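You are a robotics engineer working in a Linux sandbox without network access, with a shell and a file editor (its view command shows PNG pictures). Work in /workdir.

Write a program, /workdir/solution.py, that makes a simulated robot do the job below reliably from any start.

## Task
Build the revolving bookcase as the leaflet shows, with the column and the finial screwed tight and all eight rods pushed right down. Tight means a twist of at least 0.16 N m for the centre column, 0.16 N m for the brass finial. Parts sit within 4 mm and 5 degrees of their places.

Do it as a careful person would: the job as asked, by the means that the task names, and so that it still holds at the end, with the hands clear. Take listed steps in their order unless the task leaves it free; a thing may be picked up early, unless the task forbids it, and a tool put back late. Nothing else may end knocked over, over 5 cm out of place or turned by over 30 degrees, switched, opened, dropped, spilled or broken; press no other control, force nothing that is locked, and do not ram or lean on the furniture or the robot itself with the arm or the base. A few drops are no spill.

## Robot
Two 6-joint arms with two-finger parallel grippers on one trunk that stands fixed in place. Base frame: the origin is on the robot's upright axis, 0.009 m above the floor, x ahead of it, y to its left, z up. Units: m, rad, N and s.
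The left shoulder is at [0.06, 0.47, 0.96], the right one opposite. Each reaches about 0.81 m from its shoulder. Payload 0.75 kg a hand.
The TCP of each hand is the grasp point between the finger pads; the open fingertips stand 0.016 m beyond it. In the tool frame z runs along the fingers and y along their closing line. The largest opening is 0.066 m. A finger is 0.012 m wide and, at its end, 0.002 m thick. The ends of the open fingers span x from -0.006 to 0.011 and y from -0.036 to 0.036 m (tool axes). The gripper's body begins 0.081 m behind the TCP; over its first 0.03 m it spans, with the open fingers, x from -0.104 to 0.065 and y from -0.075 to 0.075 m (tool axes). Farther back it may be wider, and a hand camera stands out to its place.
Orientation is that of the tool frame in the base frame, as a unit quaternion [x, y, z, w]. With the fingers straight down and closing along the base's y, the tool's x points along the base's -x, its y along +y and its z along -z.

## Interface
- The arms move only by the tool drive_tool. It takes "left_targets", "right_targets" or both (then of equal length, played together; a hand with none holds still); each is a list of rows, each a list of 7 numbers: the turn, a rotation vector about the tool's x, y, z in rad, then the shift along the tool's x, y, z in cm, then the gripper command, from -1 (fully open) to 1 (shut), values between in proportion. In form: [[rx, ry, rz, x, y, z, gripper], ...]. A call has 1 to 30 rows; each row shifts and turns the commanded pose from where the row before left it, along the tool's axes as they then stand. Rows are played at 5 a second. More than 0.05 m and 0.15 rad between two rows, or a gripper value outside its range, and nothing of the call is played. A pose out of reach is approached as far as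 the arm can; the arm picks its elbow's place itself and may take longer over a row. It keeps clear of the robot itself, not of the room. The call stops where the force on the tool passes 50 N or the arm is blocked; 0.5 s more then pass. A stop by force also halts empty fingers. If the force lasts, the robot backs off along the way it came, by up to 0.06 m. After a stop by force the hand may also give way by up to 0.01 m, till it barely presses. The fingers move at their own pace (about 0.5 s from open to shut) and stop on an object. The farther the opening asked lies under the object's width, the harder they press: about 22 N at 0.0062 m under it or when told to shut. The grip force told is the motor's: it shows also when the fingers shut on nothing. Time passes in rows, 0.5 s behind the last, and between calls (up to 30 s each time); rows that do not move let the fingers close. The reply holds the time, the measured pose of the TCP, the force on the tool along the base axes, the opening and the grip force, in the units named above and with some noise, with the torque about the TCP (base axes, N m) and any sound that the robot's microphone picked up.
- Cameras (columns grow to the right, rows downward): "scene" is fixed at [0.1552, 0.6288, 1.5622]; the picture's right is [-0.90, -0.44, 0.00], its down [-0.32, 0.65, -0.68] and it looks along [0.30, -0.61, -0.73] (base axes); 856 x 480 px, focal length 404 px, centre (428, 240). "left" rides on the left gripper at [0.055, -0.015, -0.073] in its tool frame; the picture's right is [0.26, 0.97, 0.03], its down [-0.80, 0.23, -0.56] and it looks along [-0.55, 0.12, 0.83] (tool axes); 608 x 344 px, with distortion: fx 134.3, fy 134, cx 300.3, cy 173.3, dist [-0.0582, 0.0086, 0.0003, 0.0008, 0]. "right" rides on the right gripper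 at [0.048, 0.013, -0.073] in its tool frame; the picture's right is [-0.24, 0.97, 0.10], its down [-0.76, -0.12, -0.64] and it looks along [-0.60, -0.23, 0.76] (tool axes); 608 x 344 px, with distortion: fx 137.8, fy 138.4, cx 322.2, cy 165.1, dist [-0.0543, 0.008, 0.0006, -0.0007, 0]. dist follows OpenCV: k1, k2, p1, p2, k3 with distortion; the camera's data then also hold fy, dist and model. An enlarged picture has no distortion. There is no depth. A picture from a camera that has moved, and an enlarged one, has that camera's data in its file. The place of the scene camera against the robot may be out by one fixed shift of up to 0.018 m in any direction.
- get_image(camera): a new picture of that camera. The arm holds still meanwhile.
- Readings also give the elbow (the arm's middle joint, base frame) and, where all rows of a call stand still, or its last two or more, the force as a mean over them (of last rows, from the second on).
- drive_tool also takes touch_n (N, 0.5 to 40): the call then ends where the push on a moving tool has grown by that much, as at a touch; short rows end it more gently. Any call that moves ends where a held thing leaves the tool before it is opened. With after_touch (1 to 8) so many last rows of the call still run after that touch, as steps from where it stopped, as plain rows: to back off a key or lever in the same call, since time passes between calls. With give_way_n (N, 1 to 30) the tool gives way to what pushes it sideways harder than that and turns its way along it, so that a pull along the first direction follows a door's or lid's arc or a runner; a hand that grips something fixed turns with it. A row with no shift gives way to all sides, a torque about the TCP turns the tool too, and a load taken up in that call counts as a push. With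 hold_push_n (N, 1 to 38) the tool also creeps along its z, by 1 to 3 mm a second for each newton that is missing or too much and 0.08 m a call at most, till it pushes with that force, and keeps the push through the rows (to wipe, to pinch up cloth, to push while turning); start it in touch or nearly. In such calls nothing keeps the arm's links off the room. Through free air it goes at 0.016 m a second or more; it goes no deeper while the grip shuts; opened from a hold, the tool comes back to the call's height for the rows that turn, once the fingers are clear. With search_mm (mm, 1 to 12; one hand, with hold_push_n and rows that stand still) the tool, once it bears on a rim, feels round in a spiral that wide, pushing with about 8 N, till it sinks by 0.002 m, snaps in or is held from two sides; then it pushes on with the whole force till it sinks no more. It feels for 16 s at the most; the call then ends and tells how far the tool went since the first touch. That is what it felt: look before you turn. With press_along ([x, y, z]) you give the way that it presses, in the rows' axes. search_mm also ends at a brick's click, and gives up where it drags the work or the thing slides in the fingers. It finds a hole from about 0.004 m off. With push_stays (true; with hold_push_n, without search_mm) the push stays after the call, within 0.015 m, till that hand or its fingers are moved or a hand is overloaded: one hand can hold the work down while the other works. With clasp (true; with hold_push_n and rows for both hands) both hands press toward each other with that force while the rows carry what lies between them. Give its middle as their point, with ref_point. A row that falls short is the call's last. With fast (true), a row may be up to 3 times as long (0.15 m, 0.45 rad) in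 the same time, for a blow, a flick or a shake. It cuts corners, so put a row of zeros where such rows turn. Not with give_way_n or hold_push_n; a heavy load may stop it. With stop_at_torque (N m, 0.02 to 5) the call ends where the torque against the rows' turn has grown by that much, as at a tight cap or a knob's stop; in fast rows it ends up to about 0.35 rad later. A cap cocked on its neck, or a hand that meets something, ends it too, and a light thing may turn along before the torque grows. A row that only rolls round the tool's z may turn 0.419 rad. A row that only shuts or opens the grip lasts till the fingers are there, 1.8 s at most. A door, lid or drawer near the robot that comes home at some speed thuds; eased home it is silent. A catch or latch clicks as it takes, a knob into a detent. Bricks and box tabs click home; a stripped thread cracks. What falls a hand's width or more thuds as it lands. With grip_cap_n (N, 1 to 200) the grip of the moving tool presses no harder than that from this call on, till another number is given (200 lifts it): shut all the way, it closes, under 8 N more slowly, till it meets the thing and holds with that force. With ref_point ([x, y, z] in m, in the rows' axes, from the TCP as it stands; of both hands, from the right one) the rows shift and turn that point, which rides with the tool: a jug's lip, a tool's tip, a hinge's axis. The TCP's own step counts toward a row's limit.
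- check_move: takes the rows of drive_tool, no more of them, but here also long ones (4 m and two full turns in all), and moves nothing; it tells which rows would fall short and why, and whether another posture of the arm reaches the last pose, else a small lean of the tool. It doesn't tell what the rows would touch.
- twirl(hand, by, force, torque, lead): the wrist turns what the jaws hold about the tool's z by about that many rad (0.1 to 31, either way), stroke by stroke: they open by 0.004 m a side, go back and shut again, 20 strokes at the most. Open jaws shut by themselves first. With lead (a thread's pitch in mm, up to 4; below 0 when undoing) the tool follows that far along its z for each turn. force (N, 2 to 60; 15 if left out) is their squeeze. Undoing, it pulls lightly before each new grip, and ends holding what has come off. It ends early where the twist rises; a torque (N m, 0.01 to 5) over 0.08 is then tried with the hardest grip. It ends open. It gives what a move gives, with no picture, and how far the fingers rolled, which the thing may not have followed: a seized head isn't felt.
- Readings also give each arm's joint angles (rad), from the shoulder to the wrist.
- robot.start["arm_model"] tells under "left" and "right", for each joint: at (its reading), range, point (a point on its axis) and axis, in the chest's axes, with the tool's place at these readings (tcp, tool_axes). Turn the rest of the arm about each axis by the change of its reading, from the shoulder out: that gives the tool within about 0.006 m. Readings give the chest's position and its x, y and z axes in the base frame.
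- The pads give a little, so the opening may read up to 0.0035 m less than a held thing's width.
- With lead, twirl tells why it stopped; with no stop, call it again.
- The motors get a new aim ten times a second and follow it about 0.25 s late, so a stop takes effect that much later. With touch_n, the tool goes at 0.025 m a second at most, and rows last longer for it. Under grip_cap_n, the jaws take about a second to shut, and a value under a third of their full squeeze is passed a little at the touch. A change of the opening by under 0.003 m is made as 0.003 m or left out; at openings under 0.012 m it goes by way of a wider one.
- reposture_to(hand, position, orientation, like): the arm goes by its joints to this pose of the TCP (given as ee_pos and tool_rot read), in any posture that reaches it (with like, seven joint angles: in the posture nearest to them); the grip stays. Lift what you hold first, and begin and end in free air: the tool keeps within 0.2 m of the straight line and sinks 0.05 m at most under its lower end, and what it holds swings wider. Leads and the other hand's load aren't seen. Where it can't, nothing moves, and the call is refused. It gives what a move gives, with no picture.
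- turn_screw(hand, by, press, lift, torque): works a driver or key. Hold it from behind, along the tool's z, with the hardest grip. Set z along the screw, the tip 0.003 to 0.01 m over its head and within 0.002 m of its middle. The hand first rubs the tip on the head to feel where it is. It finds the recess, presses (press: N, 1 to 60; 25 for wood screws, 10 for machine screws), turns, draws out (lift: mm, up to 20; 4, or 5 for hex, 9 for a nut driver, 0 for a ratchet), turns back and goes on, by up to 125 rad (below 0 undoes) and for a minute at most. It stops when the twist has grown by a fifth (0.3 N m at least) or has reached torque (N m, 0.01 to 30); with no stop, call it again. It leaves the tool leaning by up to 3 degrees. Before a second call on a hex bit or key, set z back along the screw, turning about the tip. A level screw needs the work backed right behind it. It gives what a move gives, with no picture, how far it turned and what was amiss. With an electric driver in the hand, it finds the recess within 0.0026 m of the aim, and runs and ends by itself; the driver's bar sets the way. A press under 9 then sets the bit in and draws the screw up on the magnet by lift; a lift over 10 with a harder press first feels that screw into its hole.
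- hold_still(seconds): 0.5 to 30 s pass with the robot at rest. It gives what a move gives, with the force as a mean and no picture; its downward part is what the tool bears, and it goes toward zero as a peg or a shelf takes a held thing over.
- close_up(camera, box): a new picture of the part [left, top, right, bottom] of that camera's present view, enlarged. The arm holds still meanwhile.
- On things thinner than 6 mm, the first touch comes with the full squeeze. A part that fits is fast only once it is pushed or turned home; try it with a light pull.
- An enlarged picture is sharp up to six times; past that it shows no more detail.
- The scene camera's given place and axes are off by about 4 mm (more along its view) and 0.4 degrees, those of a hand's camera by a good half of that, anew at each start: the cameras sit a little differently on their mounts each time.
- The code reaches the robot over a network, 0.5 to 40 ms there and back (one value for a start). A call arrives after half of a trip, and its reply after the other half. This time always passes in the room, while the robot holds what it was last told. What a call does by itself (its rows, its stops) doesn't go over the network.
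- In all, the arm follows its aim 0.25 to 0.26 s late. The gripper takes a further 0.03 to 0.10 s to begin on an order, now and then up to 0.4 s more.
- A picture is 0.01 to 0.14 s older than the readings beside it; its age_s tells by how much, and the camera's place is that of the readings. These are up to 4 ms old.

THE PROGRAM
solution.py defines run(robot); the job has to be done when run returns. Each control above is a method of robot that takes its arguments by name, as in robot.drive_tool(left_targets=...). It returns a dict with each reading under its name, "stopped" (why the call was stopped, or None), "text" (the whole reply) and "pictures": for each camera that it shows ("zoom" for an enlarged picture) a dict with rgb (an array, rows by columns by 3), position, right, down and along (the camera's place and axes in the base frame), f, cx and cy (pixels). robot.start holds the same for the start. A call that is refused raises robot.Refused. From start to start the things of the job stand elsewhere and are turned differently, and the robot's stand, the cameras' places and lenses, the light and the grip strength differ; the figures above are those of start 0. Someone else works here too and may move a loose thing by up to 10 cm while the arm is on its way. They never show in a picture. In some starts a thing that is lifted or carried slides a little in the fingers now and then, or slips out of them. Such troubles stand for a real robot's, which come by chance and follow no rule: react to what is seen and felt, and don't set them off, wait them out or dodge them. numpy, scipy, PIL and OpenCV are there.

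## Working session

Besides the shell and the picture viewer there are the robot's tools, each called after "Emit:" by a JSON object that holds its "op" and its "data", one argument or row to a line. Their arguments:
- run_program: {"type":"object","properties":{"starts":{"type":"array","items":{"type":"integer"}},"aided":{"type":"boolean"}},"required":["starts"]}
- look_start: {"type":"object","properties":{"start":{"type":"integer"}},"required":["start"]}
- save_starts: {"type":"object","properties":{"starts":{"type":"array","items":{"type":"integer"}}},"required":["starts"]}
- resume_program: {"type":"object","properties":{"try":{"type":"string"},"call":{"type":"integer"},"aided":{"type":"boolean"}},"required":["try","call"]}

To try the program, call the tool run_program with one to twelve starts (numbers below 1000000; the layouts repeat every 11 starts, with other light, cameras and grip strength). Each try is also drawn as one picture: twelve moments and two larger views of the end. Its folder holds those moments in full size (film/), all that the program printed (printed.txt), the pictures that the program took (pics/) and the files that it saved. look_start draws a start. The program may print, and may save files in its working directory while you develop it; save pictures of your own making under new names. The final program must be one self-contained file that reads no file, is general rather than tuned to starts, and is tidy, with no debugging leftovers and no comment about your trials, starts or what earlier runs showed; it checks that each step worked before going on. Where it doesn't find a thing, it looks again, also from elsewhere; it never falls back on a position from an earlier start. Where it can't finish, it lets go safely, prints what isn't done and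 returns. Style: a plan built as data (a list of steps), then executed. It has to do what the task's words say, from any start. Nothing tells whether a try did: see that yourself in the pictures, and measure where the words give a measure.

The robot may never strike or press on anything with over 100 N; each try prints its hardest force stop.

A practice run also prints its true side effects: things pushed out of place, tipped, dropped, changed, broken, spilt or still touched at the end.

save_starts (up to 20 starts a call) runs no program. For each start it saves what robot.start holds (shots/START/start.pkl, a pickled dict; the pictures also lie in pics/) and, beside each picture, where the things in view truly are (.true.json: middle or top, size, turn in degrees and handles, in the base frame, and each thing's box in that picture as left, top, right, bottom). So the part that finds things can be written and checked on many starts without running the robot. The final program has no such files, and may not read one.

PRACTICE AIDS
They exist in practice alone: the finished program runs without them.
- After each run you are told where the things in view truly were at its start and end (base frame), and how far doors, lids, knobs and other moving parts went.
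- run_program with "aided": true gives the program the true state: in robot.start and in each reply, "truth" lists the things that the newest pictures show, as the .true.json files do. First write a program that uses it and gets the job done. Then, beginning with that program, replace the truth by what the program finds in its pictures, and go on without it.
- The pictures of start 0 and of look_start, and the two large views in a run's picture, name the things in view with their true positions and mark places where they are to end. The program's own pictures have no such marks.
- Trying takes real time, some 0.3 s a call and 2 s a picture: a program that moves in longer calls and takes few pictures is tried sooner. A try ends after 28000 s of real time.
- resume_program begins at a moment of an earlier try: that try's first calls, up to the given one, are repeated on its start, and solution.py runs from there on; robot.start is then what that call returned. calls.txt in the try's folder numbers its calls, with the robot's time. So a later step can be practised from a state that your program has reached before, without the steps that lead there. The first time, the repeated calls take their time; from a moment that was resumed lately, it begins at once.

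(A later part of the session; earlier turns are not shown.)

```bash
cd /workdir && cat src/f_scene.py
```

```text
# ---------------------------------------------------------------- what is where

TRUSTED = 0.55
WORK_AREA = np.array([[0.19, -0.66], [0.71, 0.58]])
SLID = spread([12, 12, 0.3], [0, 0, 6])


def rest_poses(kind):
    """The ways a kind of part may rest on the table, with its middle over the origin."""
    def around(frame, span, step):
        return [upright((0, 0, 0), angle * DEG) @ frame for angle in range(0, span, step)]

    if kind in ("shelf", "top"):
        return around(np.eye(4), 90, 10)
    if kind in HOLDERS:
        return around(np.eye(4), 180, 10)
    if kind == "column":
        return [np.eye(4)] + around(pose([-70 * MM, 0, 17.8 * MM], turn(EY * np.pi / 2)), 360, 12)
    return [np.eye(4)]


class Scene:
    """The estimate of the arms, the cameras and the parts, and the ways of looking at them."""

    def __init__(self, robot):
        self.robot, self.belief, self.parts = robot, Belief(), []
        self.arms = [Arm(robot, name, self.belief) for name in ("left", "right")]
        picture = robot.start["pictures"]["scene"]
        self.camera = self.belief.add(Camera("scene", picture, picture_frame(picture)), spread(10, 0.4))
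        self.table = self.belief.add(Node(pose([0, 0, 0.738])), spread([0, 0, 8], 0))
        self.plinth = Body("plinth", np.eye(4))

    @property
    def height(self):
        return self.table.place[2]

    def other(self, arm):
        return self.arms[arm is self.arms[0]]

    def every(self, kind):
        return [part for part in self.parts if part.kind == kind]

    def the(self, kind):
        return self.every(kind)[0]

    def put(self, part, parent, frame, deviations, about=None):
        part.size = self.belief.size
        self.belief.put(part, parent, frame, deviations, about)
        if part not in self.parts:
            self.parts.append(part)

    def rest(self, part, frame, deviations):
        """Notes that a part rests on the table."""
        corners = part.twin(frame).corners()
        lowest = corners[:, 2].min() if tilt(frame) < 0.1 else frame[2, 3] - np.abs(part.outline[:, 0]).max() * part.size * MM
        self.put(part, self.table, shifted(frame, (self.height - lowest) * EZ), deviations, pose(corners.mean(0)))

    def screens(self, camera, *without):
        """All that may stand between a camera and a part."""
        robot = [body for arm in self.arms for body in arm.bodies()[:3 if camera is arm.camera else None]]
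        return [part for part in self.parts if part not in without] + robot + [self.plinth]

    def view(self, camera, points, margin=10 * MM):
        """A close-up of some points, or None if they are out of the camera's sight."""
        box = camera.box(points, margin)
        if box is None:
            return None
        picture = self.robot.close_up(camera=camera.name, box=box)["pictures"]["zoom"]
        for arm in self.arms:
            if camera is arm.camera:
                arm.read_pose(picture_frame(picture) @ inverse(arm.mount))
        return View(picture, camera)

    def fit(self, view, part):
        return Fit(view, part, self.screens(view.camera, part), self.belief.sighting(part, view.camera)[1])

    def observe(self, view, part, leeway=None):
        """Updates a part from a view, and returns the share of its edges that were found; None if it is hidden.

        The leeway (node, deviations, frame) tells what may have moved if the part is not where it was."""
        fit = view and self.fit(view, part)
        if not fit or fit.count < 14:
            return None
        if leeway and (fit.support < 0.75 or fit.surprise > 5):
            before = self.belief.covariance.copy()
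            self.belief.loosen(*leeway)
            wider = self.fit(view, part)
            if wider.count >= 14 and wider.support > max(fit.support + (0.12 if fit.surprise < 5 else -0.02), TRUSTED):
                fit = wider
            else:
                self.belief.covariance = before
        if fit.support < TRUSTED or fit.surprise > 6:
            return min(fit.support, TRUSTED - 0.01)
        self.belief.absorb(fit)
        return fit.support

    def look(self, camera, part, leeway=None):
        doubt = self.belief.doubt(part, camera, part.place)[:3].max()
        return self.observe(self.view(camera, part.corners(), 15 * MM + 2.5 * doubt), part, leeway)

    def tiles(self, camera, area=WORK_AREA):
        """Close-ups that cover an area, each with the middles of the cells that it shows."""
        counts = np.ceil(np.ptp(area, axis=0) / 0.262).astype(int)
        xs, ys = (low + (np.arange(count) + 0.5) * (high - low) / count for low, high, count in zip(*area, counts))
        rows = [np.array([[x, y, self.height] for x in xs]) for y in ys]
        corners = np.array([[x, y, z] for x in (-0.15, 0.15) for y in (-0.22, 0.22) for z in (0, 0.12)])
        views = [(self.view(camera, (cells[:, None] + corners).reshape(-1, 3)), cells) for cells in rows]
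        return [(view, cells) for view, cells in views if view]

    def search(self, sought, tiles, without):
        """The best fit of a body that rests anywhere in the tiles, borne out by a close-up; else None."""
        step = np.clip(0.07 * sought.ball()[1], 3 * MM, 6 * MM if sought.kind == "stand" else 10 * MM)
        others = [part for part in self.parts if part not in without]
        hits = [(*sweep(view, sought.twin(shifted(frame, cell)), others, 0.135, step), view)
                for view, cells in tiles for cell in cells for frame in rest_poses(sought.kind)]
        growth = 0.008 + np.sqrt(self.belief.covariance[0, 0])

        def refit(view, frame, reach):
            part = sought.twin(frame)
            root = np.diag(np.r_[np.zeros(6), growth])
            root[:6, :6] = twists(pose(part.ball()[0]), part.place) * spread([reach / MM, reach / MM, 0.5], [0, 0, 5])
            return Fit(view, part, self.screens(view.camera, *without), root @ root.T)

        rough = [(score, refit(view, frame, step)) for score, frame, view in sorted(hits, key=lambda hit: -hit[0])[:10]]
        rough = [fit for score, fit in sorted(rough, key=lambda pair: -pair[0] - pair[1].support) if fit.count >= 20]
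        close = []
        for fit in rough[:5]:
            if fit.support > max(0.4, rough[0].support - 0.2) and all(norm(fit.found.place - c.body.place) > 0.012 for c in close):
                view = self.view(fit.view.camera, fit.found.corners(), 15 * MM)
                close += [refit(view, fit.found.frame, 3 * MM)] if view else []
        return max((fit for fit in close if fit.support > TRUSTED and fit.count >= 30), key=lambda fit: fit.support, default=None)

    def bare_table(self):
        """Points, 2 cm apart, well within the plain and unbroken surface on which the parts lie."""
        grid = np.stack(np.meshgrid(np.arange(0.17, 0.72, 0.004), np.arange(-0.8, 0.8, 0.004), [self.height]), -1)[:, :, 0]
        points, eye, shape = grid.reshape(-1, 3), self.camera.place, grid.shape[:2]
        view = self.view(self.camera, points[::37])
        tone = np.stack(tones(cv2.GaussianBlur(view.sample(view.project(grid)), (0, 0), 0.8)), -1)

        def grown(mask, cells):
            return cv2.dilate(mask.astype(np.uint8), cv2.getStructuringElement(cv2.MORPH_ELLIPSE, (2 * cells + 1,) * 2)) > 0

        def within(outline):
            hull = ConvexHull(outline[:, :2]).equations
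            return (grid[..., :2] @ hull[:, :2].T + hull[:, 2]).max(-1) < 0

        amid = within(np.concatenate([part.corners() for part in self.parts]))
        hidden = grown(np.isfinite(cast_rays(eye, unit(points - eye), self.screens(self.camera))[0]).reshape(shape), 3)
        plain = (np.abs(tone - np.median(tone[amid & ~hidden], 0)) < [0.6, 0.1, 0.12]).all(-1) & view.shows(view.project(grid))
        smooth = (cv2.morphologyEx(tone, cv2.MORPH_GRADIENT, np.ones((3, 3))) < [0.13, 0.05, 0.06]).all(-1)
        patches = cv2.connectedComponents((~grown(hidden | ~plain | ~smooth, 2)).astype(np.uint8), connectivity=4)[1]
        wide = np.isin(patches, patches[~grown(patches == 0, 9)])
        surface = grown(np.isin(patches, patches[~grown(~amid, 5) | grown(amid, 14) & wide]) & (patches > 0), 2)
        known = within(grid[surface | amid]) & (surface | amid | plain & ~hidden | grown(hidden, 2) & grown(amid, 8))
        return grid[::5, ::5][~grown(~known, 7)[::5, ::5]]
```

```bash
cd /workdir && cat src/d_kin.py src/e_arm.py src/g_plan.py
```

```text
# ---------------------------------------------------------------- arm kinematics

UPPER_ARM, FOREARM, HAND_LENGTH, ELBOW_BEND = 0.30585, 0.3, 0.1998, 0.196
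POINTING_DOWN = np.diag([-1.0, 1.0, -1.0])
TOOL_AT_ZERO = turn(-EY * np.pi / 2) @ POINTING_DOWN
JOINT_RANGE = np.array([[-2.4, -1.2, 0.42, -2.6, 0.3, -2.9], [2.4, 1.17, 2.6, 2.6, 2.14, 2.9]])


def rotations(axis, angles):
    """Rotation matrices about the x, y or z axis (0, 1, 2) for an array of angles."""
    out = np.zeros(np.shape(angles) + (3, 3))
    i, j = (axis + 1) % 3, (axis + 2) % 3
    out[..., axis, axis] = 1
    out[..., i, i] = out[..., j, j] = np.cos(angles)
    out[..., j, i] = np.sin(angles)
    out[..., i, j] = -np.sin(angles)
    return out


def attitude(towards, lean=0.0, roll=0.0):
    """Tool axes with the fingers pointing down, leaned towards a bearing and then rolled."""
    return rotations(2, towards) @ rotations(1, -np.asarray(lean)) @ POINTING_DOWN @ rotations(2, roll)


class Linkage(Node):
    """An arm's geometry. Its corrections are six joint offsets and a shift and turn of its base."""

    def __init__(self, shoulder):
        super().__init__(np.eye(4))
        self.base, self.zero, self.joints = pose(shoulder), np.zeros(6), np.zeros(6)

    def chain(self, joints):
        """Elbows, joint axes and tool poses for an array of joint readings."""
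        q = np.moveaxis(joints + self.zero, -1, 0)
        waist = self.base[:3, :3] @ rotations(2, q[0])
        fore = waist @ rotations(1, q[1] + q[2] - np.pi / 2)
        hand = fore @ rotations(0, q[3]) @ rotations(1, q[4])
        elbow = self.base[:3, 3] + UPPER_ARM * (waist @ rotations(1, q[1] + ELBOW_BEND))[..., 2]
        tool = np.zeros(q.shape[1:] + (4, 4))
        tool[..., :3, :3] = hand @ rotations(0, q[5]) @ TOOL_AT_ZERO
        tool[..., :3, 3] = elbow + FOREARM * fore[..., 0] + HAND_LENGTH * hand[..., 0]
        tool[..., 3, 3] = 1
        return elbow, np.stack([waist[..., 2], waist[..., 1], waist[..., 1], fore[..., 0], hand[..., 1], hand[..., 0]], -2), tool

    def forward(self, joints):
        return self.chain(joints)[2]

    def solve(self, tool):
        """Joint readings for an array of tool poses; not a number where out of reach."""
        tool = inverse(self.base) @ tool
        x, y, z = np.moveaxis(tool[..., :3, 3] - HAND_LENGTH * tool[..., :3, 2], -1, 0)
        square = x * x + y * y + z * z
        with np.errstate(invalid="ignore"):
            lift = np.arccos((UPPER_ARM ** 2 + square - FOREARM ** 2) / (2 * UPPER_ARM * np.sqrt(square)))
            elbow = np.pi + ELBOW_BEND - np.arccos((UPPER_ARM ** 2 + FOREARM ** 2 - square) / (2 * UPPER_ARM * FOREARM))
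        waist, shoulder = np.arctan2(y, x), np.arctan2(np.hypot(x, y), z) - lift - ELBOW_BEND
        fore = rotations(2, waist) @ rotations(1, shoulder + elbow - np.pi / 2)
        m = np.swapaxes(fore, -1, -2) @ tool[..., :3, :3] @ TOOL_AT_ZERO.T
        return np.stack([waist, shoulder, elbow, np.arctan2(m[..., 1, 0], -m[..., 2, 0]),
                         np.arccos(np.clip(m[..., 0, 0], -1, 1)), np.arctan2(m[..., 0, 1], m[..., 0, 2])], -1) - self.zero

    def jacobian(self, joints, point):
        elbow, axes, tool = self.chain(joints)
        pivots = np.array([self.base[:3, 3]] * 2 + [elbow] + [apply(tool, -HAND_LENGTH * EZ)] * 3)
        return np.vstack([np.cross(axes, point - pivots).T, axes.T])

    def read(self, joints):
        self.joints, self.offset = joints, self.forward(joints)

    def motions(self, point):
        return np.hstack([self.jacobian(self.joints, point), twists(self.base, point)])

    def correct(self, step):
        self.zero = self.zero + step[:6]
        self.base = self.base @ pose(step[6:9], turn(step[9:]))
        self.read(self.joints)


# ---------------------------------------------------------------- cameras and arms

PLAY = np.array([2.7, 19, 6, 2, 4, 3.5]) * 1e-3
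STIFFNESS = np.array([200.0, 300, 230, 80, 100, 20])
SHOULDER, ROLL = np.eye(6)[[1, 5]]
WIDEST = 66 * MM
TREMOR = spread(0.2, 0.05)
FINGER_BALLS = MM * np.array([(3, 2, 11, 5.5), (2, 6, 0, 8), (1, 10, -14, 12), (-8, 13, -31, 12), (8, 13, -31, 12),
                              (-15, 16, -50, 13), (16, 16, -50, 13), (0, 16, -66, 16)])
HAND_BALLS = MM * np.array([(0, y, -91, 22) for y in (-57, -28, 0, 28, 57)]
                           + [(-88, 0, -117, 32), (-40, 0, -112, 28), (0, 0, -125, 33), (0, 0, -165, 42), (0, 0, -200, 40)])


class Setback(Exception):
    """Something went wrong that another try may mend."""


def picture_frame(picture):
    return pose(picture["position"], squared_up([picture["right"], picture["down"], picture["along"]]))


class Camera(Node):
    def __init__(self, name, picture, offset, parent=None):
        super().__init__(offset, parent)
        self.name, self.gains = name, colour_cast(picture["rgb"])
        self.f, self.centre = float(picture["f"]), np.array([picture["cx"], picture["cy"]], float)
        self.size, self.barrel = np.array(picture["rgb"].shape[1::-1]), picture.get("dist", (0, 0))[:2]

    def pixels(self, points):
        local = apply(inverse(self.frame), points)
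        flat = local[:, :2] / np.maximum(local[:, 2:], np.linalg.norm(local[:, :2], axis=1, keepdims=True) / 3)
        square = (flat ** 2).sum(1, keepdims=True)
        return self.centre + self.f * flat * (1 + self.barrel[0] * square + self.barrel[1] * square ** 2)

    def box(self, points, margin):
        """The part of the picture that holds the points with a margin in metres, or None."""
        padded = (np.asarray(points)[:, None] + margin * np.r_[np.eye(3), -np.eye(3)]).reshape(-1, 3)
        pixels = self.pixels(padded).clip(np.maximum(self.centre - 1.3 * self.f, 0), np.minimum(self.centre + 1.3 * self.f, self.size))
        if np.ptp(pixels, axis=0).min() < 2:
            return None
        half = np.maximum(np.ptp(pixels, axis=0), self.size / 6) / 2
        middle = np.clip((pixels.min(0) + pixels.max(0)) / 2, half, self.size - half)
        return [int(round(v)) for v in (*(middle - half), *(middle + half))]


class Arm:
    """Drives one arm. Its joints are soft and trail their aim, so every aim leads by the play and the sag."""

    def __init__(self, robot, name, belief):
        self.robot, self.name, self.belief = robot, name, belief
        self.side = 1 if name == "left" else -1
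        self.shoulder = np.array([0.06, 0.47 * self.side, 0.96])
        self.nominal = Linkage(self.shoulder)
        self.linkage = belief.add(Linkage(self.shoulder), np.r_[0.015, 0.012, 0.012, 0.04, 0.035, 0.05, spread(5, [0.3, 0.3, 0])])
        self.tool = belief.add(Node(np.eye(4), self.linkage), TREMOR)
        picture = robot.start["pictures"][name]
        read = pose(robot.start[name + "_ee_pos"], Rotation.from_quat(robot.start[name + "_tool_rot"]).as_matrix())
        self.mount = inverse(read) @ picture_frame(picture)
        self.camera = belief.add(Camera(name, picture, self.mount, self.tool), spread(2.5, 0.3))
        self.gaze = self.mount[:3, :3] @ unit([0, -min(0.55, 95 / self.camera.f), 1])
        self.read(robot.start)
        self.aim, self.opening, self.load = self.joints, WIDEST, None

    @property
    def joints(self):
        return self.linkage.joints

    def read(self, reply):
        axes = Rotation.from_quat(reply[self.name + "_tool_rot"]).as_matrix()
        self.read_pose(pose(reply[self.name + "_ee_pos"], axes))
        self.width = float(reply[self.name + "_gripper_width"])
        self.force = np.array(reply.get(self.name + "_mean force", reply[self.name + "_ft_force"]), float)
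        self.twist = float(reply[self.name + "_wrist_torque"][2])
        self.tool.offset = np.eye(4)
        self.belief.reset(self.tool, TREMOR)

    def read_pose(self, frame):
        joints = self.nominal.solve(frame)
        if np.isfinite(joints).all():
            self.linkage.read(joints)

    def balls(self, joints, opening):
        """Middles and radii of spheres that cover the arm, fingers first, for rows of joints."""
        elbow, _, tool = self.linkage.chain(joints)
        one = FINGER_BALLS + [0, opening / 2, 0, 0]
        hand = np.vstack([one, one * [1, -1, 1, 1], HAND_BALLS, np.r_[self.mount[:3, 3] - 6 * MM * EZ, 15 * MM]])
        middles = np.einsum("nij,mj->nmi", tool[:, :3, :3], hand[:, :3]) + tool[:, None, :3, 3]
        wrist, share = tool[:, :3, 3] - HAND_LENGTH * tool[:, :3, 2], np.arange(6)[:, None] / 6
        links = [elbow[:, None] + share * (end - elbow)[:, None] for end in (wrist, self.shoulder)]
        return np.concatenate([middles] + links, 1), np.r_[hand[:, 3], np.full(12, 0.042)]

    def bodies(self):
        """The arm as shapes that hide things from a camera; the hand comes first."""
        tool, elbow = self.tool.frame, self.linkage.chain(self.joints)[0]
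        wrist = apply(tool, -HAND_LENGTH * EZ)
        return [Body("finger", tool @ pose(EY * self.width / 2)), Body("thumb", tool @ pose(-EY * self.width / 2)), Body("palm", tool),
                Body("link", pose(wrist, swing(EZ, unit(elbow - wrist)))), Body("link", pose(self.shoulder - 0.3 * EZ)),
                Body("link", pose(self.shoulder, swing(EZ, unit(elbow - self.shoulder))))]

    @property
    def levers(self):
        """How the tool shifts for each joint's turn."""
        return self.linkage.jacobian(self.joints, self.tool.place)[:3]

    @property
    def push(self):
        """The force with which the tool bears down, as the shoulder feels it."""
        return self.levers[:, 1] @ self.force / self.levers[2, 1]

    def follow(self, path, trust=0.6, stride=6 * MM):
        """Passes through rows of joints. Where they come to rest tells, as far as trusted, where the aim really lies."""
        if not np.isfinite(path).all():
            raise Setback("a pose is out of reach")
        firm = np.maximum(1 - 3e-3 / PLAY, 0)
        lead = np.clip((self.aim - self.joints) / PLAY, -firm, firm)
        start, before, aims = self.joints, self.joints, []
        for joints in path:
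            moving = np.abs(joints - before) > 0.5e-3
            lead, before = np.where(moving, np.sign(joints - before), lead), np.where(moving, joints, before)
            aims += [start + lead * PLAY] * (not aims) + [joints + lead * PLAY]
        self.send(aims + aims[-1:] * 2, stride)
        slack = np.where((self.joints - start) * lead > 1.5e-3, lead, np.clip((self.aim - self.joints) / PLAY, -1, 1))
        self.aim = self.aim + trust * (self.joints + slack * PLAY - self.aim)

    def send(self, aims, stride=6 * MM, sway=0.145):
        rows, frame = [], self.nominal.forward(self.aim)
        for aim in aims:
            self.aim = np.clip(aim, JOINT_RANGE[0] - [0.1, 0.1, 0.14, 0.1, 0.1, 0.06], JOINT_RANGE[1] + 0.04)
            step = gap(self.nominal.forward(self.aim), frame)
            count = 1 + int(max(norm(step[:3]) / stride, norm(step[3:]) / sway))
            for _ in range(count):
                shift, spin = (step / count).reshape(2, 3) @ frame[:3, :3]
                rows.append([float(v) for v in (*spin, *(100 * shift), np.clip(1 - 2 * self.opening / WIDEST, -1, 1))])
                frame = nudged(frame, step / count)
        for first in range(0, len(rows), 30):
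            reply = self.robot.drive_tool(**{self.name + "_targets": rows[first:first + 30]})
            self.read(reply)
            if reply["stopped"]:
                self.aim = self.joints
                raise Setback(reply["stopped"])

    def glide(self, goal, pace=5 * MM, free=True):
        """Moves the tool along a straight line."""
        start = self.tool.frame
        step = gap(goal, start)
        count = 1 + int(max(norm(step[:3]), 0.15 * norm(step[3:])) / pace)
        self.follow(self.linkage.solve(np.array([nudged(start, step * k / count) for k in range(1, count + 1)])), 0.6 * free)

    def miss(self, goal, point=None):
        """How far a point that rides with the tool is from where the goal would have it."""
        point = self.tool.place if point is None else point
        return apply(goal @ inverse(self.tool.frame), point) - point

    def settle(self, goal, tolerance=2 * MM, rider=None):
        """Glides to a pose in free air and corrects until the tool, or a node that rides on it, is there."""
        calm = self.push
        for attempt in range(6):
            self.glide(goal)
            if self.push > calm + 12:
                self.ease()
                raise Setback("the hand came down on something")
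            if norm(self.miss(goal, rider and rider.place) * [1, 1, 0.5]) < tolerance * (1 + 0.15 * attempt):
                return

    def trim(self, rider, target, drop=0.0, tolerance=0.35 * MM):
        """Leaves the wrist still and lines a rider up so that the shoulder alone drops it onto the target."""
        for attempt in range(14):
            levers = self.linkage.jacobian(self.joints, rider.place)[:3, :3]
            turns = np.linalg.solve(levers, target + drop * levers[:, 1] / levers[2, 1] - rider.place)
            errors = np.abs(turns) * np.linalg.norm(levers - np.outer(levers[:, 1], levers[2] / levers[2, 1]), axis=0)
            wanted = errors > tolerance * (1 + 0.08 * attempt)
            rise = rider.place[2] + wanted[2] * turns[2] * levers[2, 2] - target[2] - drop
            wanted[1], turns[1] = abs(rise) > 1.5 * MM + 0.2 * drop, -rise / levers[2, 1]
            if not wanted.any():
                return
            self.follow([self.joints + np.r_[turns * wanted, 0, 0, 0]])

    def sink(self, goal, force=8.0, swinging=False):
        """Goes down to a pose in short stages, or by the shoulder alone to its height; tells whether nothing stopped it."""
        calm, height = self.push, self.tool.place[2]
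        while self.tool.place[2] > goal[2, 3] + 0.5 * MM:
            give = self.levers[2, 1] ** 2 / STIFFNESS[1]
            if self.push > calm + force or self.tool.place[2] - height > 12 * MM + 1.5 * force * give:
                return False
            height -= np.clip(self.tool.place[2] - goal[2, 3], 3 * give, (5 if swinging else 8) * give)
            if swinging:
                self.follow([self.joints + SHOULDER * (height - self.tool.place[2]) / self.levers[2, 1]], 0, 2 * MM)
            else:
                self.glide(shifted(goal, (height - goal[2, 3]) * EZ), 3 * MM, free=False)
        return True

    def press(self, force, roll=0.0):
        """Bears straight down, or pulls up, on something fixed, and then rolls the hand."""
        torques = -force * self.levers[2] * [0, 1, 1, 0, 0, 0]
        aim = self.joints + np.sign(torques) * PLAY + torques / STIFFNESS
        self.send([aim] + [aim + roll * ROLL] * 2, 3 * MM, 0.06)

    def ease(self):
        """Takes all strain off the joints."""
        self.send([self.joints] * 2)

    def jaws(self, opening):
        self.opening = opening
        self.send([self.aim] * 4)


# ---------------------------------------------------------------- getting around things

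def awkwardness(joints):
    """A cost for rows of joints: infinite out of range, high near the limits."""
    room = np.nan_to_num(np.minimum(joints - JOINT_RANGE[0], JOINT_RANGE[1] - joints), nan=-1)
    joints = np.nan_to_num(joints)
    cost = (ramp(room, np.array([0.3, 0.15, 0.45, 0.6, 0.4, 0.15]) + [0, 0, 0, 0, -0.2, 0.3], 0) ** 2).sum(-1)
    return np.where((room < 0).any(-1), np.inf, cost + 0.15 * joints[..., 3] ** 2 + 0.04 * joints[..., 5] ** 2)


def skin_of(part, frame):
    """Points all over a part that stands at a frame."""
    return apply(frame, np.concatenate([shape.skin() for shape in part.shapes]) * part.size * MM)


class Pilot:
    """Finds free poses and paths for the arms."""

    def __init__(self, scene):
        self.scene, self.random = scene, np.random.default_rng(1)

    def gaps(self, points, radii, bodies):
        """The least gap, up to 0.1 m, between each row of spheres and the bodies."""
        out = np.full(points.shape[:2], 0.1)
        radii = np.broadcast_to(radii, out.shape)
        for body in bodies:
            middle, radius = body.ball()
            near = ((points - middle) ** 2).sum(-1) < (radius + radii + 0.06) ** 2
            if near.any():
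                out[near] = np.minimum(out[near], body.distance(points[near]) - radii[near])
        return out.min(1)

    def room(self, points, radii, *without):
        """The least gap between each row of spheres and the table, the platform and the parts."""
        others = [part for part in self.scene.parts if part not in without] + [self.scene.plinth]
        return np.minimum(self.gaps(points, radii, others), (points[..., 2] - radii).min(1) - self.scene.height)

    def clearance(self, arm, joints, opening):
        """The least gap between the arm, with what it holds, and anything else, for each row of joints."""
        points, radii = arm.balls(joints, opening)
        if arm.load:
            tool, cargo = arm.linkage.forward(joints), skin_of(arm.load, arm.load.offset)
            points = np.concatenate([points, np.einsum("nij,mj->nmi", tool[:, :3, :3], cargo) + tool[:, None, :3, 3]], 1)
            radii = np.r_[radii, np.zeros(len(cargo))]
        other = self.scene.other(arm)
        tips = (np.linalg.norm(points - apply(other.tool.frame, -0.03 * EZ), axis=-1) - radii).min(1) - 0.065
        return np.min([tips, self.gaps(points, radii, other.bodies()[2:]), self.room(points, radii, arm.load)], axis=0)

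    def elbow_room(self, arm, joints, opening, part, *without):
        """The least gap for an arm whose fingers are around a part and may come close to its neighbours."""
        points, radii = arm.balls(joints, opening)
        fingers = np.arange(len(radii)) < 2 * len(FINGER_BALLS)
        return np.minimum(self.gaps(points[:, ~fingers], radii[~fingers], [part]), self.room(points, radii - 6 * MM * fingers, part, *without))

    def path(self, arm, goal, detours):
        """Joints along a path round the shoulder. Each detour is a share of the way, a height, a pull inward and a lean."""
        start, last = arm.tool.frame, arm.linkage.solve(goal)
        first, final = ((bearing(f[:3, 3] - arm.shoulder), norm((f[:3, 3] - arm.shoulder)[:2]), f[2, 3]) for f in (start, goal))
        rough = (last - arm.joints) @ [1, 0, 0, 0, 0, -1]
        twist = rough + wrap(twist_of(goal[:3, :3] @ start[:3, :3].T) - rough)
        tipping = turn_of(turn(-twist * EZ) @ goal[:3, :3] @ start[:3, :3].T)
        knots = np.array([(first[0] + share * (final[0] - first[0]), first[1] + share * (final[1] - first[1]) - pull, height, share, lean)
                          for share, height, pull, lean in [(0, first[2], 0, 0), *detours, (1, final[2], 0, 0)]])
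        weights = [max(first[1], final[1]), 1, 1, 0.25 * np.hypot(twist, norm(tipping)), 0.25]
        rows = np.concatenate([np.linspace(a, b, int(np.ceil(norm((b - a) * weights) / 0.018)) + 1)[1:]
                               for a, b in zip(knots, knots[1:])] + [knots[-1:]])
        angle, radius, height, share, lean = rows.T
        outward = rotations(2, angle)
        axes = outward @ rotations(1, -lean) @ rotations(2, share * twist - angle) @ Rotation.from_rotvec(np.outer(share, tipping)).as_matrix()
        return arm.linkage.solve(pose(level(arm.shoulder) + radius[:, None] * outward[..., 0] + np.outer(height, EZ), axes @ start[:3, :3]))

    def travel(self, arm, goal, margin=25 * MM):
        """Takes the tool, and what it holds, to a pose by a free path."""
        opening = max(arm.width, arm.opening)
        ends = np.array([arm.joints, arm.linkage.solve(goal)])
        if not np.isfinite(ends).all():
            raise Setback("a pose is out of reach")
        tight = self.clearance(arm, ends, opening)
        low, high = np.minimum(JOINT_RANGE[0], ends.min(0) - 0.01), np.maximum(JOINT_RANGE[1], ends.max(0) + 0.01)
        best, least = None, np.inf
        for path in self.routes(arm, goal):
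            if ((path > low) & (path < high)).all() and np.abs(np.diff(np.r_[ends[:1], path], axis=0)).max() < 0.25:
                hand = arm.balls(np.r_[ends, path], opening)[0]
                away = np.linalg.norm(hand[2:, None] - hand[:2], axis=-1).mean(-1)
                wanted = np.minimum((tight - 2 * MM + 0.2 * away).min(1), margin)
                short = (wanted - self.clearance(arm, path, opening)).max()
                if short < least:
                    best, least = path, short
                if short <= 0:
                    break
        if least > 0.6 * margin:
            raise Setback("no free path")
        arm.follow(best, 0.9, 40 * MM)

    def routes(self, arm, goal):
        """Paths to a pose, the plainest first. Boards are kept level."""
        heights, ends = (arm.tool.place[2], goal[2, 3]), np.array([arm.joints, arm.linkage.solve(goal)])
        most_lean = 0 if arm.load and arm.load.kind in ("shelf", "top") else 0.6
        yield self.path(arm, goal, [])
        for rise, pull in itertools.product(np.arange(0, 0.21, 0.04), (0, 0.06, 0.12)):
            yield self.path(arm, goal, [(share, max(heights) + rise, pull, 0) for share in (0, 1)])
        for count in range(500):
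            shares = np.sort(np.clip(self.random.uniform([-0.2, 0, 0.7], [0.3, 1, 1.2]), 0, 1))
            rise, pull, lean = self.random.random((3, 1)) * self.random.uniform(0.2, 1, (3, 3)) * [[0.35], [0.3], [most_lean]]
            yield self.path(arm, goal, list(zip(shares, np.interp(shares, (0, 1), heights) + rise, pull - 0.04, lean)))
            if most_lean and (count > 150 or not arm.load):
                knots = ends[[0, 0, 1, 1]]
                knots[1:3] += self.random.random() * self.random.uniform([-0.3, -0.9, -0.5, -0.3, -0.5, -0.3], [0.3, 0, 0.7, 0.3, 0.5, 0.3], (2, 6))
                yield np.concatenate([np.linspace(a, b, 2 + int(norm((b - a) * [30, 30, 25, 12, 12, 8])))[1:] for a, b in zip(knots, knots[1:])])

    def above(self, arm, rise):
        """The tool's pose raised by so much, and drawn back along the fingers or inward where the reach calls for it."""
        tool = arm.tool.frame
        steps = [share * rise * EZ - back * rise * level(tool[:3, 2]) - pull * unit(level(tool[:3, 3] - arm.shoulder))
                 for share in (1, 0.7, 0.4) for pull in (0, 8 * MM) for back in (0, 0.7)]
        goals = shifted(tool, np.array(steps + [np.zeros(3)]))
        return goals[np.argmax(np.r_[np.isfinite(awkwardness(arm.linkage.solve(goals[:-1]))), True])]

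    def park(self, arm):
        """Draws the arm in over the robot's platform, where it hides least from the scene camera."""
        scene = self.scene
        spots = np.array([[x, y, scene.height] for x in (0.24, 0.34, 0.5) for y in np.arange(-0.55, 0.5, 0.05)])
        angles = -arm.side * np.array([85, 100, 115, 130]) * DEG
        goals = pose(arm.shoulder + 0.24 * rotations(2, angles)[..., 0] + 0.06 * EZ, attitude(angles))
        self.travel(arm, goals[np.argmin(self.hiding(arm, arm.linkage.solve(goals), spots) + 0.03 * np.abs(angles))])

    def hiding(self, arm, joints, spots):
        """The share of the spots that each row of joints hides from the scene camera."""
        points, radii = arm.balls(joints, WIDEST)
        eye = self.scene.camera.place
        along = (points - eye) @ unit(spots - eye).T
        return (((points - eye) ** 2).sum(-1)[..., None] - along ** 2 < (radii[:, None] + 0.01) ** 2).any(1).mean(1)

    def gaze_poses(self, arm, point, distances, leans, rolls=(-0.6, 0.6)):
        """Random tool poses from which the hand's camera sees a point past the fingers, and their joints."""
        towards = bearing(point - arm.shoulder) + self.random.uniform(-1.1, 1.1, 1500)
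        distance, lean, roll = (self.random.uniform(*span, 1500) for span in (distances, leans, rolls))
        axes = attitude(towards, lean, roll)
        goals = pose(point - distance[:, None] * (axes @ arm.gaze) - axes @ arm.mount[:3, 3], axes)
        joints = arm.linkage.solve(goals)
        usable = np.isfinite(awkwardness(joints)) & (np.linalg.norm(goals[:, :2, 3] - arm.shoulder[:2], axis=1) > 0.2)
        return goals[usable], joints[usable]

    def face(self, arm, points, goals, joints, cost, without=(), margin=35 * MM):
        """Goes to the cheapest of the poses that is free and shows the points."""
        order = np.argsort(cost + awkwardness(joints))[:150]
        order = order[self.clearance(arm, joints[order], WIDEST) > margin] if len(order) else order
        screens = [part for part in self.scene.parts if part not in without]
        screens += [self.scene.plinth] + [body for other in self.scene.arms if other is not arm for body in other.bodies()]

        def blindness(index):
            eye = apply(goals[index], arm.mount[:3, 3])
            return np.mean(cast_rays(eye, unit(points - eye), screens)[0] < np.linalg.norm(points - eye, axis=1) - 5 * MM)

        for index in sorted(order[:30], key=lambda index: cost[index] + 3 * blindness(index))[:3]:
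            try:
                arm.opening = WIDEST
                return self.travel(arm, goals[index], max(25 * MM, 0.7 * margin))
            except Setback as setback:
                if "path" not in str(setback):
                    raise
        raise Setback("no place to look from")

    def inspect(self, arm, part, distances=(0.18, 0.3), leans=(0.1, 0.9), rolls=(-0.6, 0.6), margin=35 * MM):
        goals, joints = self.gaze_poses(arm, part.ball()[0], distances, leans, rolls)
        self.face(arm, part.corners()[::3], goals, joints, self.random.random(len(goals)), [part], margin)

    def watch(self, arm, points, without=()):
        """Stands back on the arm's own side, with the points in sight of both its camera and the scene camera."""
        middle = points.mean(0)
        goals, joints = self.gaze_poses(arm, middle, (0.38, 0.56), (0.8, 1.45))
        aside = arm.side * (goals[:, 1, 3] - middle[1])
        around = np.concatenate([points + 0.06 * heading(angle) for angle in (0, 2, 4)])
        cost = 2 * self.hiding(arm, joints, around) + 4 * ramp(aside, 0.3, 0.2) + 2 * np.linalg.norm(goals[:, :3, 3] - middle, axis=1)
        self.face(arm, points, goals, joints, cost, without)
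```

```bash
cd /workdir && cat src/h_hands.py
```

```text
# ---------------------------------------------------------------- taking, carrying and setting down

Handle = namedtuple("Handle", "spots pad width opening leans cants", defaults=[(0,)])
Move = namedtuple("Move", "cost arm handle hold choice")

STANDING = {
    "foot": Handle([(0, 0, 48)], (2, 6), 12, 44, range(0, 61, 10)),
    "ring": Handle([(0, 0, 6)], (3, 13), 42, 64, range(-10, 31, 10)),
    "shelf": Handle([(0, 0, 27)], (3, 13), 38, 64, range(-10, 51, 10)),
    "column": Handle([(0, 0, 114)], (1, 13), 35.4, 62, range(-10, 51, 10)),
    "partition": Handle([(x, 0, 134) for x in (-44, -22, 0, 22, 44)], (3, 13), 8, 32, range(-70, 71, 10), range(-25, 26, 5)),
    "top": Handle([(0, 0, 18)], (3, 13), 37.4, 64, range(-10, 41, 10)),
    "rod": Handle([(0, 0, 177.5)], (3, 12), 13.8, 34, range(-10, 61, 10)),
    "finial": Handle([(0, 0, 7)], (1, 13), 29.6, 54, range(-10, 31, 10)),
}
LYING = {
    "column": Handle([(0, 0, 74)], (3, 8), 29.7, 58, [*range(-90, -44, 15), *range(45, 91, 15)]),
}
IN_GRIP = spread([1, 0.3, 1], [1.2, 2, 1])
SLIPPED = spread([2, 0.3, 3], [2, 6, 3])
SEATED = spread([0.3, 0.3, 0.7], [0.4, 0.4, 2])
LOOSE = {
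    ("shelf", "foot"): spread(0.3, [0.3, 0.3, 6]),
    ("top", "column"): spread([0.3, 0.3, 2], [0.5, 0.5, 6]),
    ("partition", "shelf"): spread([0.5, 0.5, 2], [3, 0.7, 0.2]),
    ("rod", "shelf"): spread([1, 1, 4], [1.5, 1.5, 0]),
}
STROKE, PITCH, TIGHT = 2.3, 1.4 * MM, 0.18
SPINS = np.arange(0, 360, 15) * DEG
ANY_TURN = pose(axes=rotations(2, SPINS))


def holds_on(part, frame, liking=None):
    """The handle of a part that rests at a frame, the tool poses on it in the part's frame, and what each costs."""
    lying = tilt(frame) > 1
    handle = (LYING if lying else STANDING)[part.kind]
    spins = [bearing(-frame[2, :3])] if lying else [0, np.pi] if part.kind == "partition" else SPINS
    spot, spin, lean, cant = (grid.ravel() for grid in np.meshgrid(
        range(len(handle.spots)), spins, np.array(handle.leans) * DEG, np.array(handle.cants) * DEG))
    axes = rotations(2, spin + np.pi * (lying & (lean < 0))) @ rotations(1, -lean) @ rotations(0, cant) @ POINTING_DOWN
    spots = np.array(handle.spots)[spot] * part.size * MM
    cost = 0.8 * lean ** 2 + 40 * cant ** 2 + 600 * spots[:, 0] ** 2
    return handle, pose(spots - axes @ pad(handle), axes), cost + (liking(axes) if liking else 0)


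def squeezed(holds, handle):
    """The holds once the part is free, and the fingers have pressed it nearly square with them."""
    cant = np.arcsin(holds[..., 1, 2] * holds[..., 1, 1].round()) * (len(handle.cants) > 1)
    return holds @ pose(pad(handle), rotations(0, cant - np.clip(cant, -5 * DEG, 5 * DEG))) @ pose(-pad(handle))


def plumb(axes):
    """Allows only holds along the part's axis."""
    return np.where(axes[:, 2, 2] < -0.999, 0, np.inf)


def pad(handle):
    return MM * np.array([handle.pad[0], 0, handle.pad[1]])


def tool_for(part, frame, shift=np.zeros(3)):
    """The tool pose that has the held part at a frame."""
    return shifted(frame, shift) @ inverse(part.offset)


def headroom(part, handle):
    """How far over its hold the hand is clear of a part, or the part clear of its holder."""
    return max(50 * MM, part.corners()[:, 2].max() - part.at(handle.spots[0])[2] + 20 * MM)


class Hands:
    """Picks parts up, carries them and lowers them into place."""

    def __init__(self, scene):
        self.scene, self.belief, self.pilot = scene, scene.belief, Pilot(scene)
        self.focus, self.posts, self.origin = None, {}, None

    def effort(self, arm, tools, rise):
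        return 0.5 * sum(awkwardness(arm.linkage.solve(shifted(tools, height * EZ))) for height in (0, rise))

    def crowded(self, arm, tools, cost, rise, part, handle):
        """The costs of the cheapest tool poses, raised where the hand has little room; infinite for the rest."""
        order = np.argsort(cost)[:min(500, np.isfinite(cost).sum())]
        out = np.full(len(cost), np.inf)
        if len(order):
            room = np.min([self.pilot.elbow_room(arm, arm.linkage.solve(shifted(tools[order], height * EZ)), handle.opening * MM, part)
                           for height in (2 * MM, rise / 2, rise)], axis=0)
            out[order] = np.where(room > 7 * MM, cost[order] + ramp(room, 25 * MM, 7 * MM) ** 2, np.inf)
        return out

    def grips(self, arm, part, liking=None):
        """The handle of a part, the holds on it that an arm can take, and what each costs."""
        handle, holds, cost = holds_on(part, part.frame, liking)
        picks, lift = part.frame @ holds, headroom(part, handle)
        cost = self.crowded(arm, picks, cost + self.effort(arm, picks, lift), lift, part, handle)
        return handle, holds[np.isfinite(cost)], cost[np.isfinite(cost)]

    def plan(self, part, goals, rise, liking=None, extra=0.0, manner=None):
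        """The best way to carry a part to one of the goal frames, or None.

        Costs come from the liking for each hold, the extra for each goal and the manner of each last tool pose."""
        moves = []
        for arm in self.scene.arms:
            handle, holds, cost = self.grips(arm, part, liking)
            if len(holds) and len(goals):
                places = (goals[:, None] @ squeezed(holds, handle)).reshape(-1, 4, 4)
                total = np.add.outer(np.broadcast_to(extra, len(goals)), cost).ravel() + self.effort(arm, places, rise)
                total = self.crowded(arm, places, total + (manner(arm, places) if manner else 0), rise, part, handle)
                choice, hold = divmod(int(total.argmin()), len(holds))
                moves.append(Move(total.min(), arm, handle, holds[hold], choice))
        return min((move for move in moves if np.isfinite(move.cost)), key=lambda move: move.cost, default=None)

    def onward(self, part, stops, goals, rise, liking):
        """For each frame where the part might be stood on its way, the least cost of going on from there."""
        handle, holds, cost = holds_on(part, stops[0], liking)
        return np.min([(self.effort(arm, stops[:, None] @ holds, 80 * MM) + cost
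                        + self.effort(arm, goals[:, None] @ holds, rise).min(0)).min(1) for arm in self.scene.arms], axis=0)

    def employ(self, arm):
        """Gives the table to one arm, while the other watches the focus; with none, both park."""
        focus = arm and self.focus
        for other in self.scene.arms:
            if other is not arm and self.posts.get(other.name, other) is not focus:
                self.posts.pop(other.name, None)
                if focus is None:
                    self.pilot.park(other)
                else:
                    self.pilot.watch(other, *focus)
                self.posts[other.name] = focus
        self.posts.pop(arm and arm.name, None)

    def leeway(self, part):
        """What may have moved when a part is not where it was."""
        for arm in self.scene.arms:
            if part is arm.load:
                return part, SLIPPED, arm.tool.frame @ pose(14 * MM * EZ)
        while part.parent is not self.scene.table:
            if (part.kind, part.parent.kind) in LOOSE:
                return part, LOOSE[part.kind, part.parent.kind], part.frame
            part = part.parent
        return part, SLID, pose(part.ball()[0])

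    def confirm(self, part, *cameras):
        """Updates a part from the first of the cameras that shows it."""
        for camera in (*cameras, self.scene.camera):
            if (self.scene.look(camera, part, self.leeway(part)) or 0) >= TRUSTED:
                return
        raise Setback(f"the {part.kind} is not where it was")

    def examine(self, part):
        """Confirms a part, if need be by going to look at it."""
        arms = sorted(self.scene.arms, key=lambda arm: away(part.place, arm.shoulder))
        for arm in arms * 2:
            try:
                return self.confirm(part, *(one.camera for one in arms))
            except Setback:
                self.employ(arm)
                self.pilot.inspect(arm, part)
        self.confirm(part, arms[-1].camera)

    def seize(self, part, move):
        """Comes down on a part with a look at each stage, and shuts the fingers on it."""
        arm, handle = move.arm, move.handle
        self.employ(arm)
        arm.opening, lift = handle.opening * MM, headroom(part, handle)
        self.pilot.travel(arm, shifted(part.frame @ move.hold, lift * EZ))
        for height, tolerance in ((0.7 * lift, 4 * MM), (4 * MM, 2.5 * MM)):
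            self.confirm(part, arm.camera)
            arm.settle(shifted(part.frame @ move.hold, height * EZ), tolerance)
        self.confirm(part, arm.camera)
        self.pinch(part, arm, handle, apply(part.frame @ move.hold, pad(handle)))

    def pinch(self, part, arm, handle, spot):
        arm.trim(Node(pose(pad(handle)), arm.tool), spot, tolerance=0.7 * MM)
        arm.jaws(0)
        if not -5 * MM < arm.width - handle.width * part.size * MM < 3 * MM:
            arm.jaws(handle.opening * MM)
            raise Setback(f"the fingers missed the {part.kind}")

    def take(self, part, move):
        arm, lift = move.arm, headroom(part, move.handle)
        self.seize(part, move)
        spot = apply(part.frame @ move.hold, pad(move.handle))
        across = arm.tool.frame[:3, 1]
        centred = shifted(part.frame, across * (across @ (arm.tool.place - spot)))
        self.origin = Node(part.offset, part.parent), move
        self.scene.put(part, arm.tool, centred, IN_GRIP, arm.tool.frame @ pose(pad(move.handle)))
        arm.load = part
        arm.settle(self.pilot.above(arm, lift), 4 * MM)
        righting = inverse(squeezed(move.hold, move.handle)) @ move.hold
        part.offset = righting @ part.offset
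        self.belief.loosen(part, np.r_[np.zeros(3), 0.4 * turn_of(righting[:3, :3])], arm.tool.frame @ pose(pad(move.handle)))
        self.sight(arm, part)

    def drag(self, part, move, shift):
        """Slides a seized part over the table, leading it by as much as it takes."""
        arm, lead, done = move.arm, np.zeros(3), np.zeros(3)
        start, origin = arm.tool.frame, part.frame
        for _ in range(20):
            stage = done + unit(shift - done) * min(norm(shift - done), 25 * MM)
            goal = arm.linkage.solve(shifted(start, stage + lead + 1 * MM * EZ))
            if norm(shift - done) < 3 * MM or norm(lead) > 45 * MM or not np.isfinite(goal).all():
                break
            arm.send([goal + np.sign(goal - arm.joints) * PLAY] * 2, 4 * MM)
            done = arm.tool.place - start[:3, 3]
            lead += (stage - done) * [0.6, 0.6, 0.3]
            done = level(done)
            self.scene.rest(part, shifted(origin, done), spread([5, 5, 0.1], 0))
        self.let_go(arm, move.handle, 70 * MM)
        self.confirm(part, arm.camera)

    def let_go(self, arm, handle, rise):
        arm.load = None
        arm.ease()
        arm.jaws(handle.opening * MM)
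        arm.glide(self.pilot.above(arm, rise))

    def sight(self, arm, part, host=None):
        """Updates the part in the hand, and the part that is to take it, from every camera that looks their way."""
        scene, leeway = self.scene, self.leeway(part)
        self.belief.loosen(part, 0.1 * SLIPPED, leeway[2])
        cameras = [arm.camera, scene.camera] + [scene.other(arm).camera] * bool(host)
        if host and max(scene.look(camera, host, self.leeway(host)) or 0 for camera in cameras) < TRUSTED:
            self.review(arm)
        for _ in range(2):
            if max(scene.look(camera, part, leeway) or 0 for camera in cameras) >= TRUSTED:
                return
            self.belief.loosen(part, 1.5 * SLIPPED, leeway[2])
        raise Setback(f"the {part.kind} is not as it was in the fingers")

    def bring(self, arm, goal, depth, aside=np.zeros(3)):
        """Carries the part in the hand to where it begins to enter the goal node, the given depth over it."""
        self.pilot.travel(arm, tool_for(arm.load, goal.frame, aside + (depth + 22 * MM) * EZ))
        self.sight(arm, arm.load, goal.parent)
        arm.settle(tool_for(arm.load, goal.frame, aside + (depth + 14 * MM) * EZ), 3 * MM, arm.load)

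    def lower(self, arm, goal, depth, slack=2.5 * MM):
        """Feeds the part in the hand down to the goal node. Where it catches, it is lifted a little and aimed anew."""
        part, height = arm.load, depth
        for attempt in range(12):
            nudge = 0.5 * MM * np.sqrt(max(attempt - 1, 0)) * heading(2.4 * attempt)
            arm.settle(tool_for(part, goal.frame, nudge + (height + 6 * MM) * EZ), 2 * MM, part)
            self.sight(arm, part, goal.parent)
            arm.trim(part, goal.place + nudge + height * EZ, 6 * MM)
            if min(height, depth) < 11 * MM:
                arm.sink(tool_for(part, goal.frame, -2 * MM * EZ), 5.0, swinging=True)
            elif arm.sink(tool_for(part, goal.frame, (height - 2.5 * MM) * EZ), 6.0, swinging=True):
                arm.sink(tool_for(part, goal.frame, nudge - 2 * MM * EZ))
            arm.ease()
            self.sight(arm, part)
            height = part.place[2] - goal.place[2]
            if height < slack:
                return
        raise Setback(f"the {part.kind} does not go down")

    def release(self, move, goal, rise):
        """Lets go of a part that has been lowered to its goal, once the hand no longer holds it askew."""
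        arm, part = move.arm, move.arm.load
        self.square(arm, move.handle, tool_for(part, goal.frame))
        self.scene.put(part, goal.parent, goal.frame, SEATED)
        self.let_go(arm, move.handle, rise)
        self.review(arm)

    def square(self, arm, handle, tool):
        """Shifts the pads, at their present height, to where the given tool pose has them."""
        pads = Node(pose(pad(handle)), arm.tool)
        arm.trim(pads, pads.place + level(apply(tool, pad(handle)) - pads.place), tolerance=0.7 * MM)

    def regoal(self, arm, goals, rise):
        """The move that takes the part in the hand, as it is now held, to the nearest goal within reach; else None."""
        tools = tool_for(arm.load, goals)
        cost = self.effort(arm, tools, rise) + 5 * np.linalg.norm(tools - arm.tool.frame, axis=(1, 2))
        return self.origin[1]._replace(choice=cost.argmin()) if np.isfinite(cost).any() else None

    def put_back(self):
        """Returns the part in the hand to where it was taken from."""
        home, move = self.origin
        if home.parent is self.scene.table:
            self.set_down(move, home.frame)
        else:
            self.bring(move.arm, home, 32 * MM)
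            self.lower(move.arm, home, 32 * MM, 10 * MM)
            self.release(move, home, 50 * MM)

    def disengage(self, arm):
        """After a setback: draws the hand up, and opens it unless it still carries a part."""
        part = arm.load
        arm.ease()
        if part and arm.width < max(self.origin[1].handle.width - 12, 2.5) * MM:
            home, arm.load = self.origin[0], None
            self.scene.put(part, home.parent, home.frame, spread([2, 2, 0.5], [1, 1, 2]))
        if not arm.load:
            arm.jaws(max(arm.opening, min(arm.width + 22 * MM, WIDEST)))
        arm.glide(self.pilot.above(arm, 15 * MM if arm.load else 50 * MM))

    def review(self, arm):
        """Looks how far the bookcase slid, and its boards turned, under the hand."""
        scene = self.scene
        self.belief.loosen(scene.the("foot"), 0.1 * SLID)
        for part in self.boards or [scene.the("foot")]:
            self.belief.loosen(part, spread(0, [0, 0, 1.5]))
            views = [scene.view(camera, part.corners(), 30 * MM) for camera in (scene.camera, scene.other(arm).camera)]
            if max(scene.observe(view, part, self.leeway(part)) or 0 for view in views) < TRUSTED:
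                self.reacquire(part, views)

    def reacquire(self, board, views):
        """Finds a board of the bookcase that has turned or slid a long way."""
        start, slid = board.offset, self.leeway(self.scene.the("foot"))
        self.belief.loosen(board, spread(0, [0, 0, 5]))
        for angle in sorted(np.arange(-40, 41, 10) * DEG, key=abs):
            board.offset = start @ upright(np.zeros(3), angle)
            if any((self.scene.observe(view, board, slid) or 0) >= TRUSTED for view in views):
                return
        board.offset = start

    def wind(self, arm, force=0.0):
        """Turns the gripped part clockwise, as far as the wrist goes; tells whether it got tight on the way."""
        stiff = False
        while arm.joints[5] < STROKE - 0.1:
            arm.press(force, min(0.4 if stiff else 0.77, STROKE - arm.joints[5]))
            if stiff and arm.twist > TIGHT:
                return True
            stiff = arm.twist > TIGHT
        return False

    def start_thread(self, arm, goal):
        """Sets the part in the hand on its thread and gives it a first turn, until it withstands a light pull."""
        part = arm.load
        goal.offset = goal.offset @ upright(np.zeros(3), arm.linkage.solve(tool_for(part, goal.frame))[5] + STROKE)
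        for _ in range(4):
            self.bring(arm, goal, 5 * MM)
            self.lower(arm, goal, 5 * MM, 2 * MM)
            self.wind(arm, 5.0)
            height = arm.tool.place[2]
            arm.press(-6.0)
            if arm.tool.place[2] < height + 3 * MM:
                return
            arm.glide(self.pilot.above(arm, 15 * MM))
        raise Setback(f"the {part.kind} does not catch the thread")

    def tighten(self, part, move):
        """Screws a part down, stroke by stroke, with the open fingers already around it."""
        arm, handle = move.arm, move.handle
        for _ in range(11):
            arm.follow(np.linspace(arm.joints, np.r_[arm.joints[:5], -STROKE], 4)[1:])
            self.belief.loosen(part, spread([0, 0, 0.5], 0))
            self.review(arm)
            self.confirm(part, self.scene.other(arm).camera, arm.camera)
            spot, axes = part.at(handle.spots[0]), swing(arm.tool.axis, -EZ) @ arm.tool.frame[:3, :3]
            arm.settle(pose(spot - axes @ pad(handle) + 2 * MM * EZ, axes), 2.5 * MM)
            self.pinch(part, arm, handle, spot)
            tight = self.wind(arm)
            part.offset = shifted(part.offset, -PITCH * (arm.joints[5] + STROKE) / (2 * np.pi) * EZ)
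            self.let_go(arm, handle, headroom(part, handle) if tight else 5 * MM)
            if tight:
                return
        raise Setback(f"the {part.kind} does not get tight")

    def revolve(self, parts, angle):
        """Turns the bookcase on its foot by one of the given parts."""
        hub, stages = pose(self.scene.the("foot").place), int(np.ceil(abs(angle) / (31 * DEG)))
        arc = hub @ pose(axes=rotations(2, np.linspace(0, angle, 15 * stages + 1))) @ inverse(hub)
        choices = []
        for part, arm in itertools.product(parts, self.scene.arms):
            outward = unit(level(part.place - hub[:3, 3])) @ part.frame[:3, :3]
            handle, holds, cost = self.grips(arm, part, lambda axes: 3 * (axes[:, :, 1] @ outward) ** 2 + 300 * axes[:, 2, 1] ** 2)
            cost = cost + self.effort(arm, arc[::5, None] @ part.frame @ holds, 50 * MM).max(0)
            choices += [(Move(cost[k], arm, handle, holds[k], 0), part) for k in np.flatnonzero(np.isfinite(cost))]
        if not choices:
            raise Setback("nothing by which to turn the bookcase is within reach")
        move, part = min(choices, key=lambda choice: choice[0].cost)
        self.seize(part, move)
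        for stage in np.split(move.arm.linkage.solve(arc[1:] @ move.arm.tool.frame), stages):
            move.arm.follow(stage, 0.3)
            self.spin(angle / stages)
        self.let_go(move.arm, move.handle, 40 * MM)
        self.review(move.arm)

    @property
    def boards(self):
        """The boards that are on the bookcase's axis."""
        return [board for board in map(self.scene.the, ("shelf", "top")) if board.parent in self.scene.parts]

    def spin(self, angle):
        for board in self.boards:
            board.offset = board.offset @ upright(np.zeros(3), angle)

    def set_down(self, move, goal):
        """Stands the part in the hand on the table, and lets go once the table bears it."""
        arm, part = move.arm, move.arm.load
        self.pilot.travel(arm, tool_for(part, goal, 35 * MM * EZ))
        self.sight(arm, part)
        arm.settle(tool_for(part, goal, 8 * MM * EZ), 3 * MM, part)
        if arm.sink(tool_for(part, goal, -6 * MM * EZ), 5.0):
            raise Setback(f"nothing bears the {part.kind} here")
        self.scene.rest(part, pose(part.place, goal[:3, :3]), spread([2, 2, 0.1], [0, 0, 2]))
        self.let_go(arm, move.handle, headroom(part, move.handle))
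        self.confirm(part, arm.camera)
```

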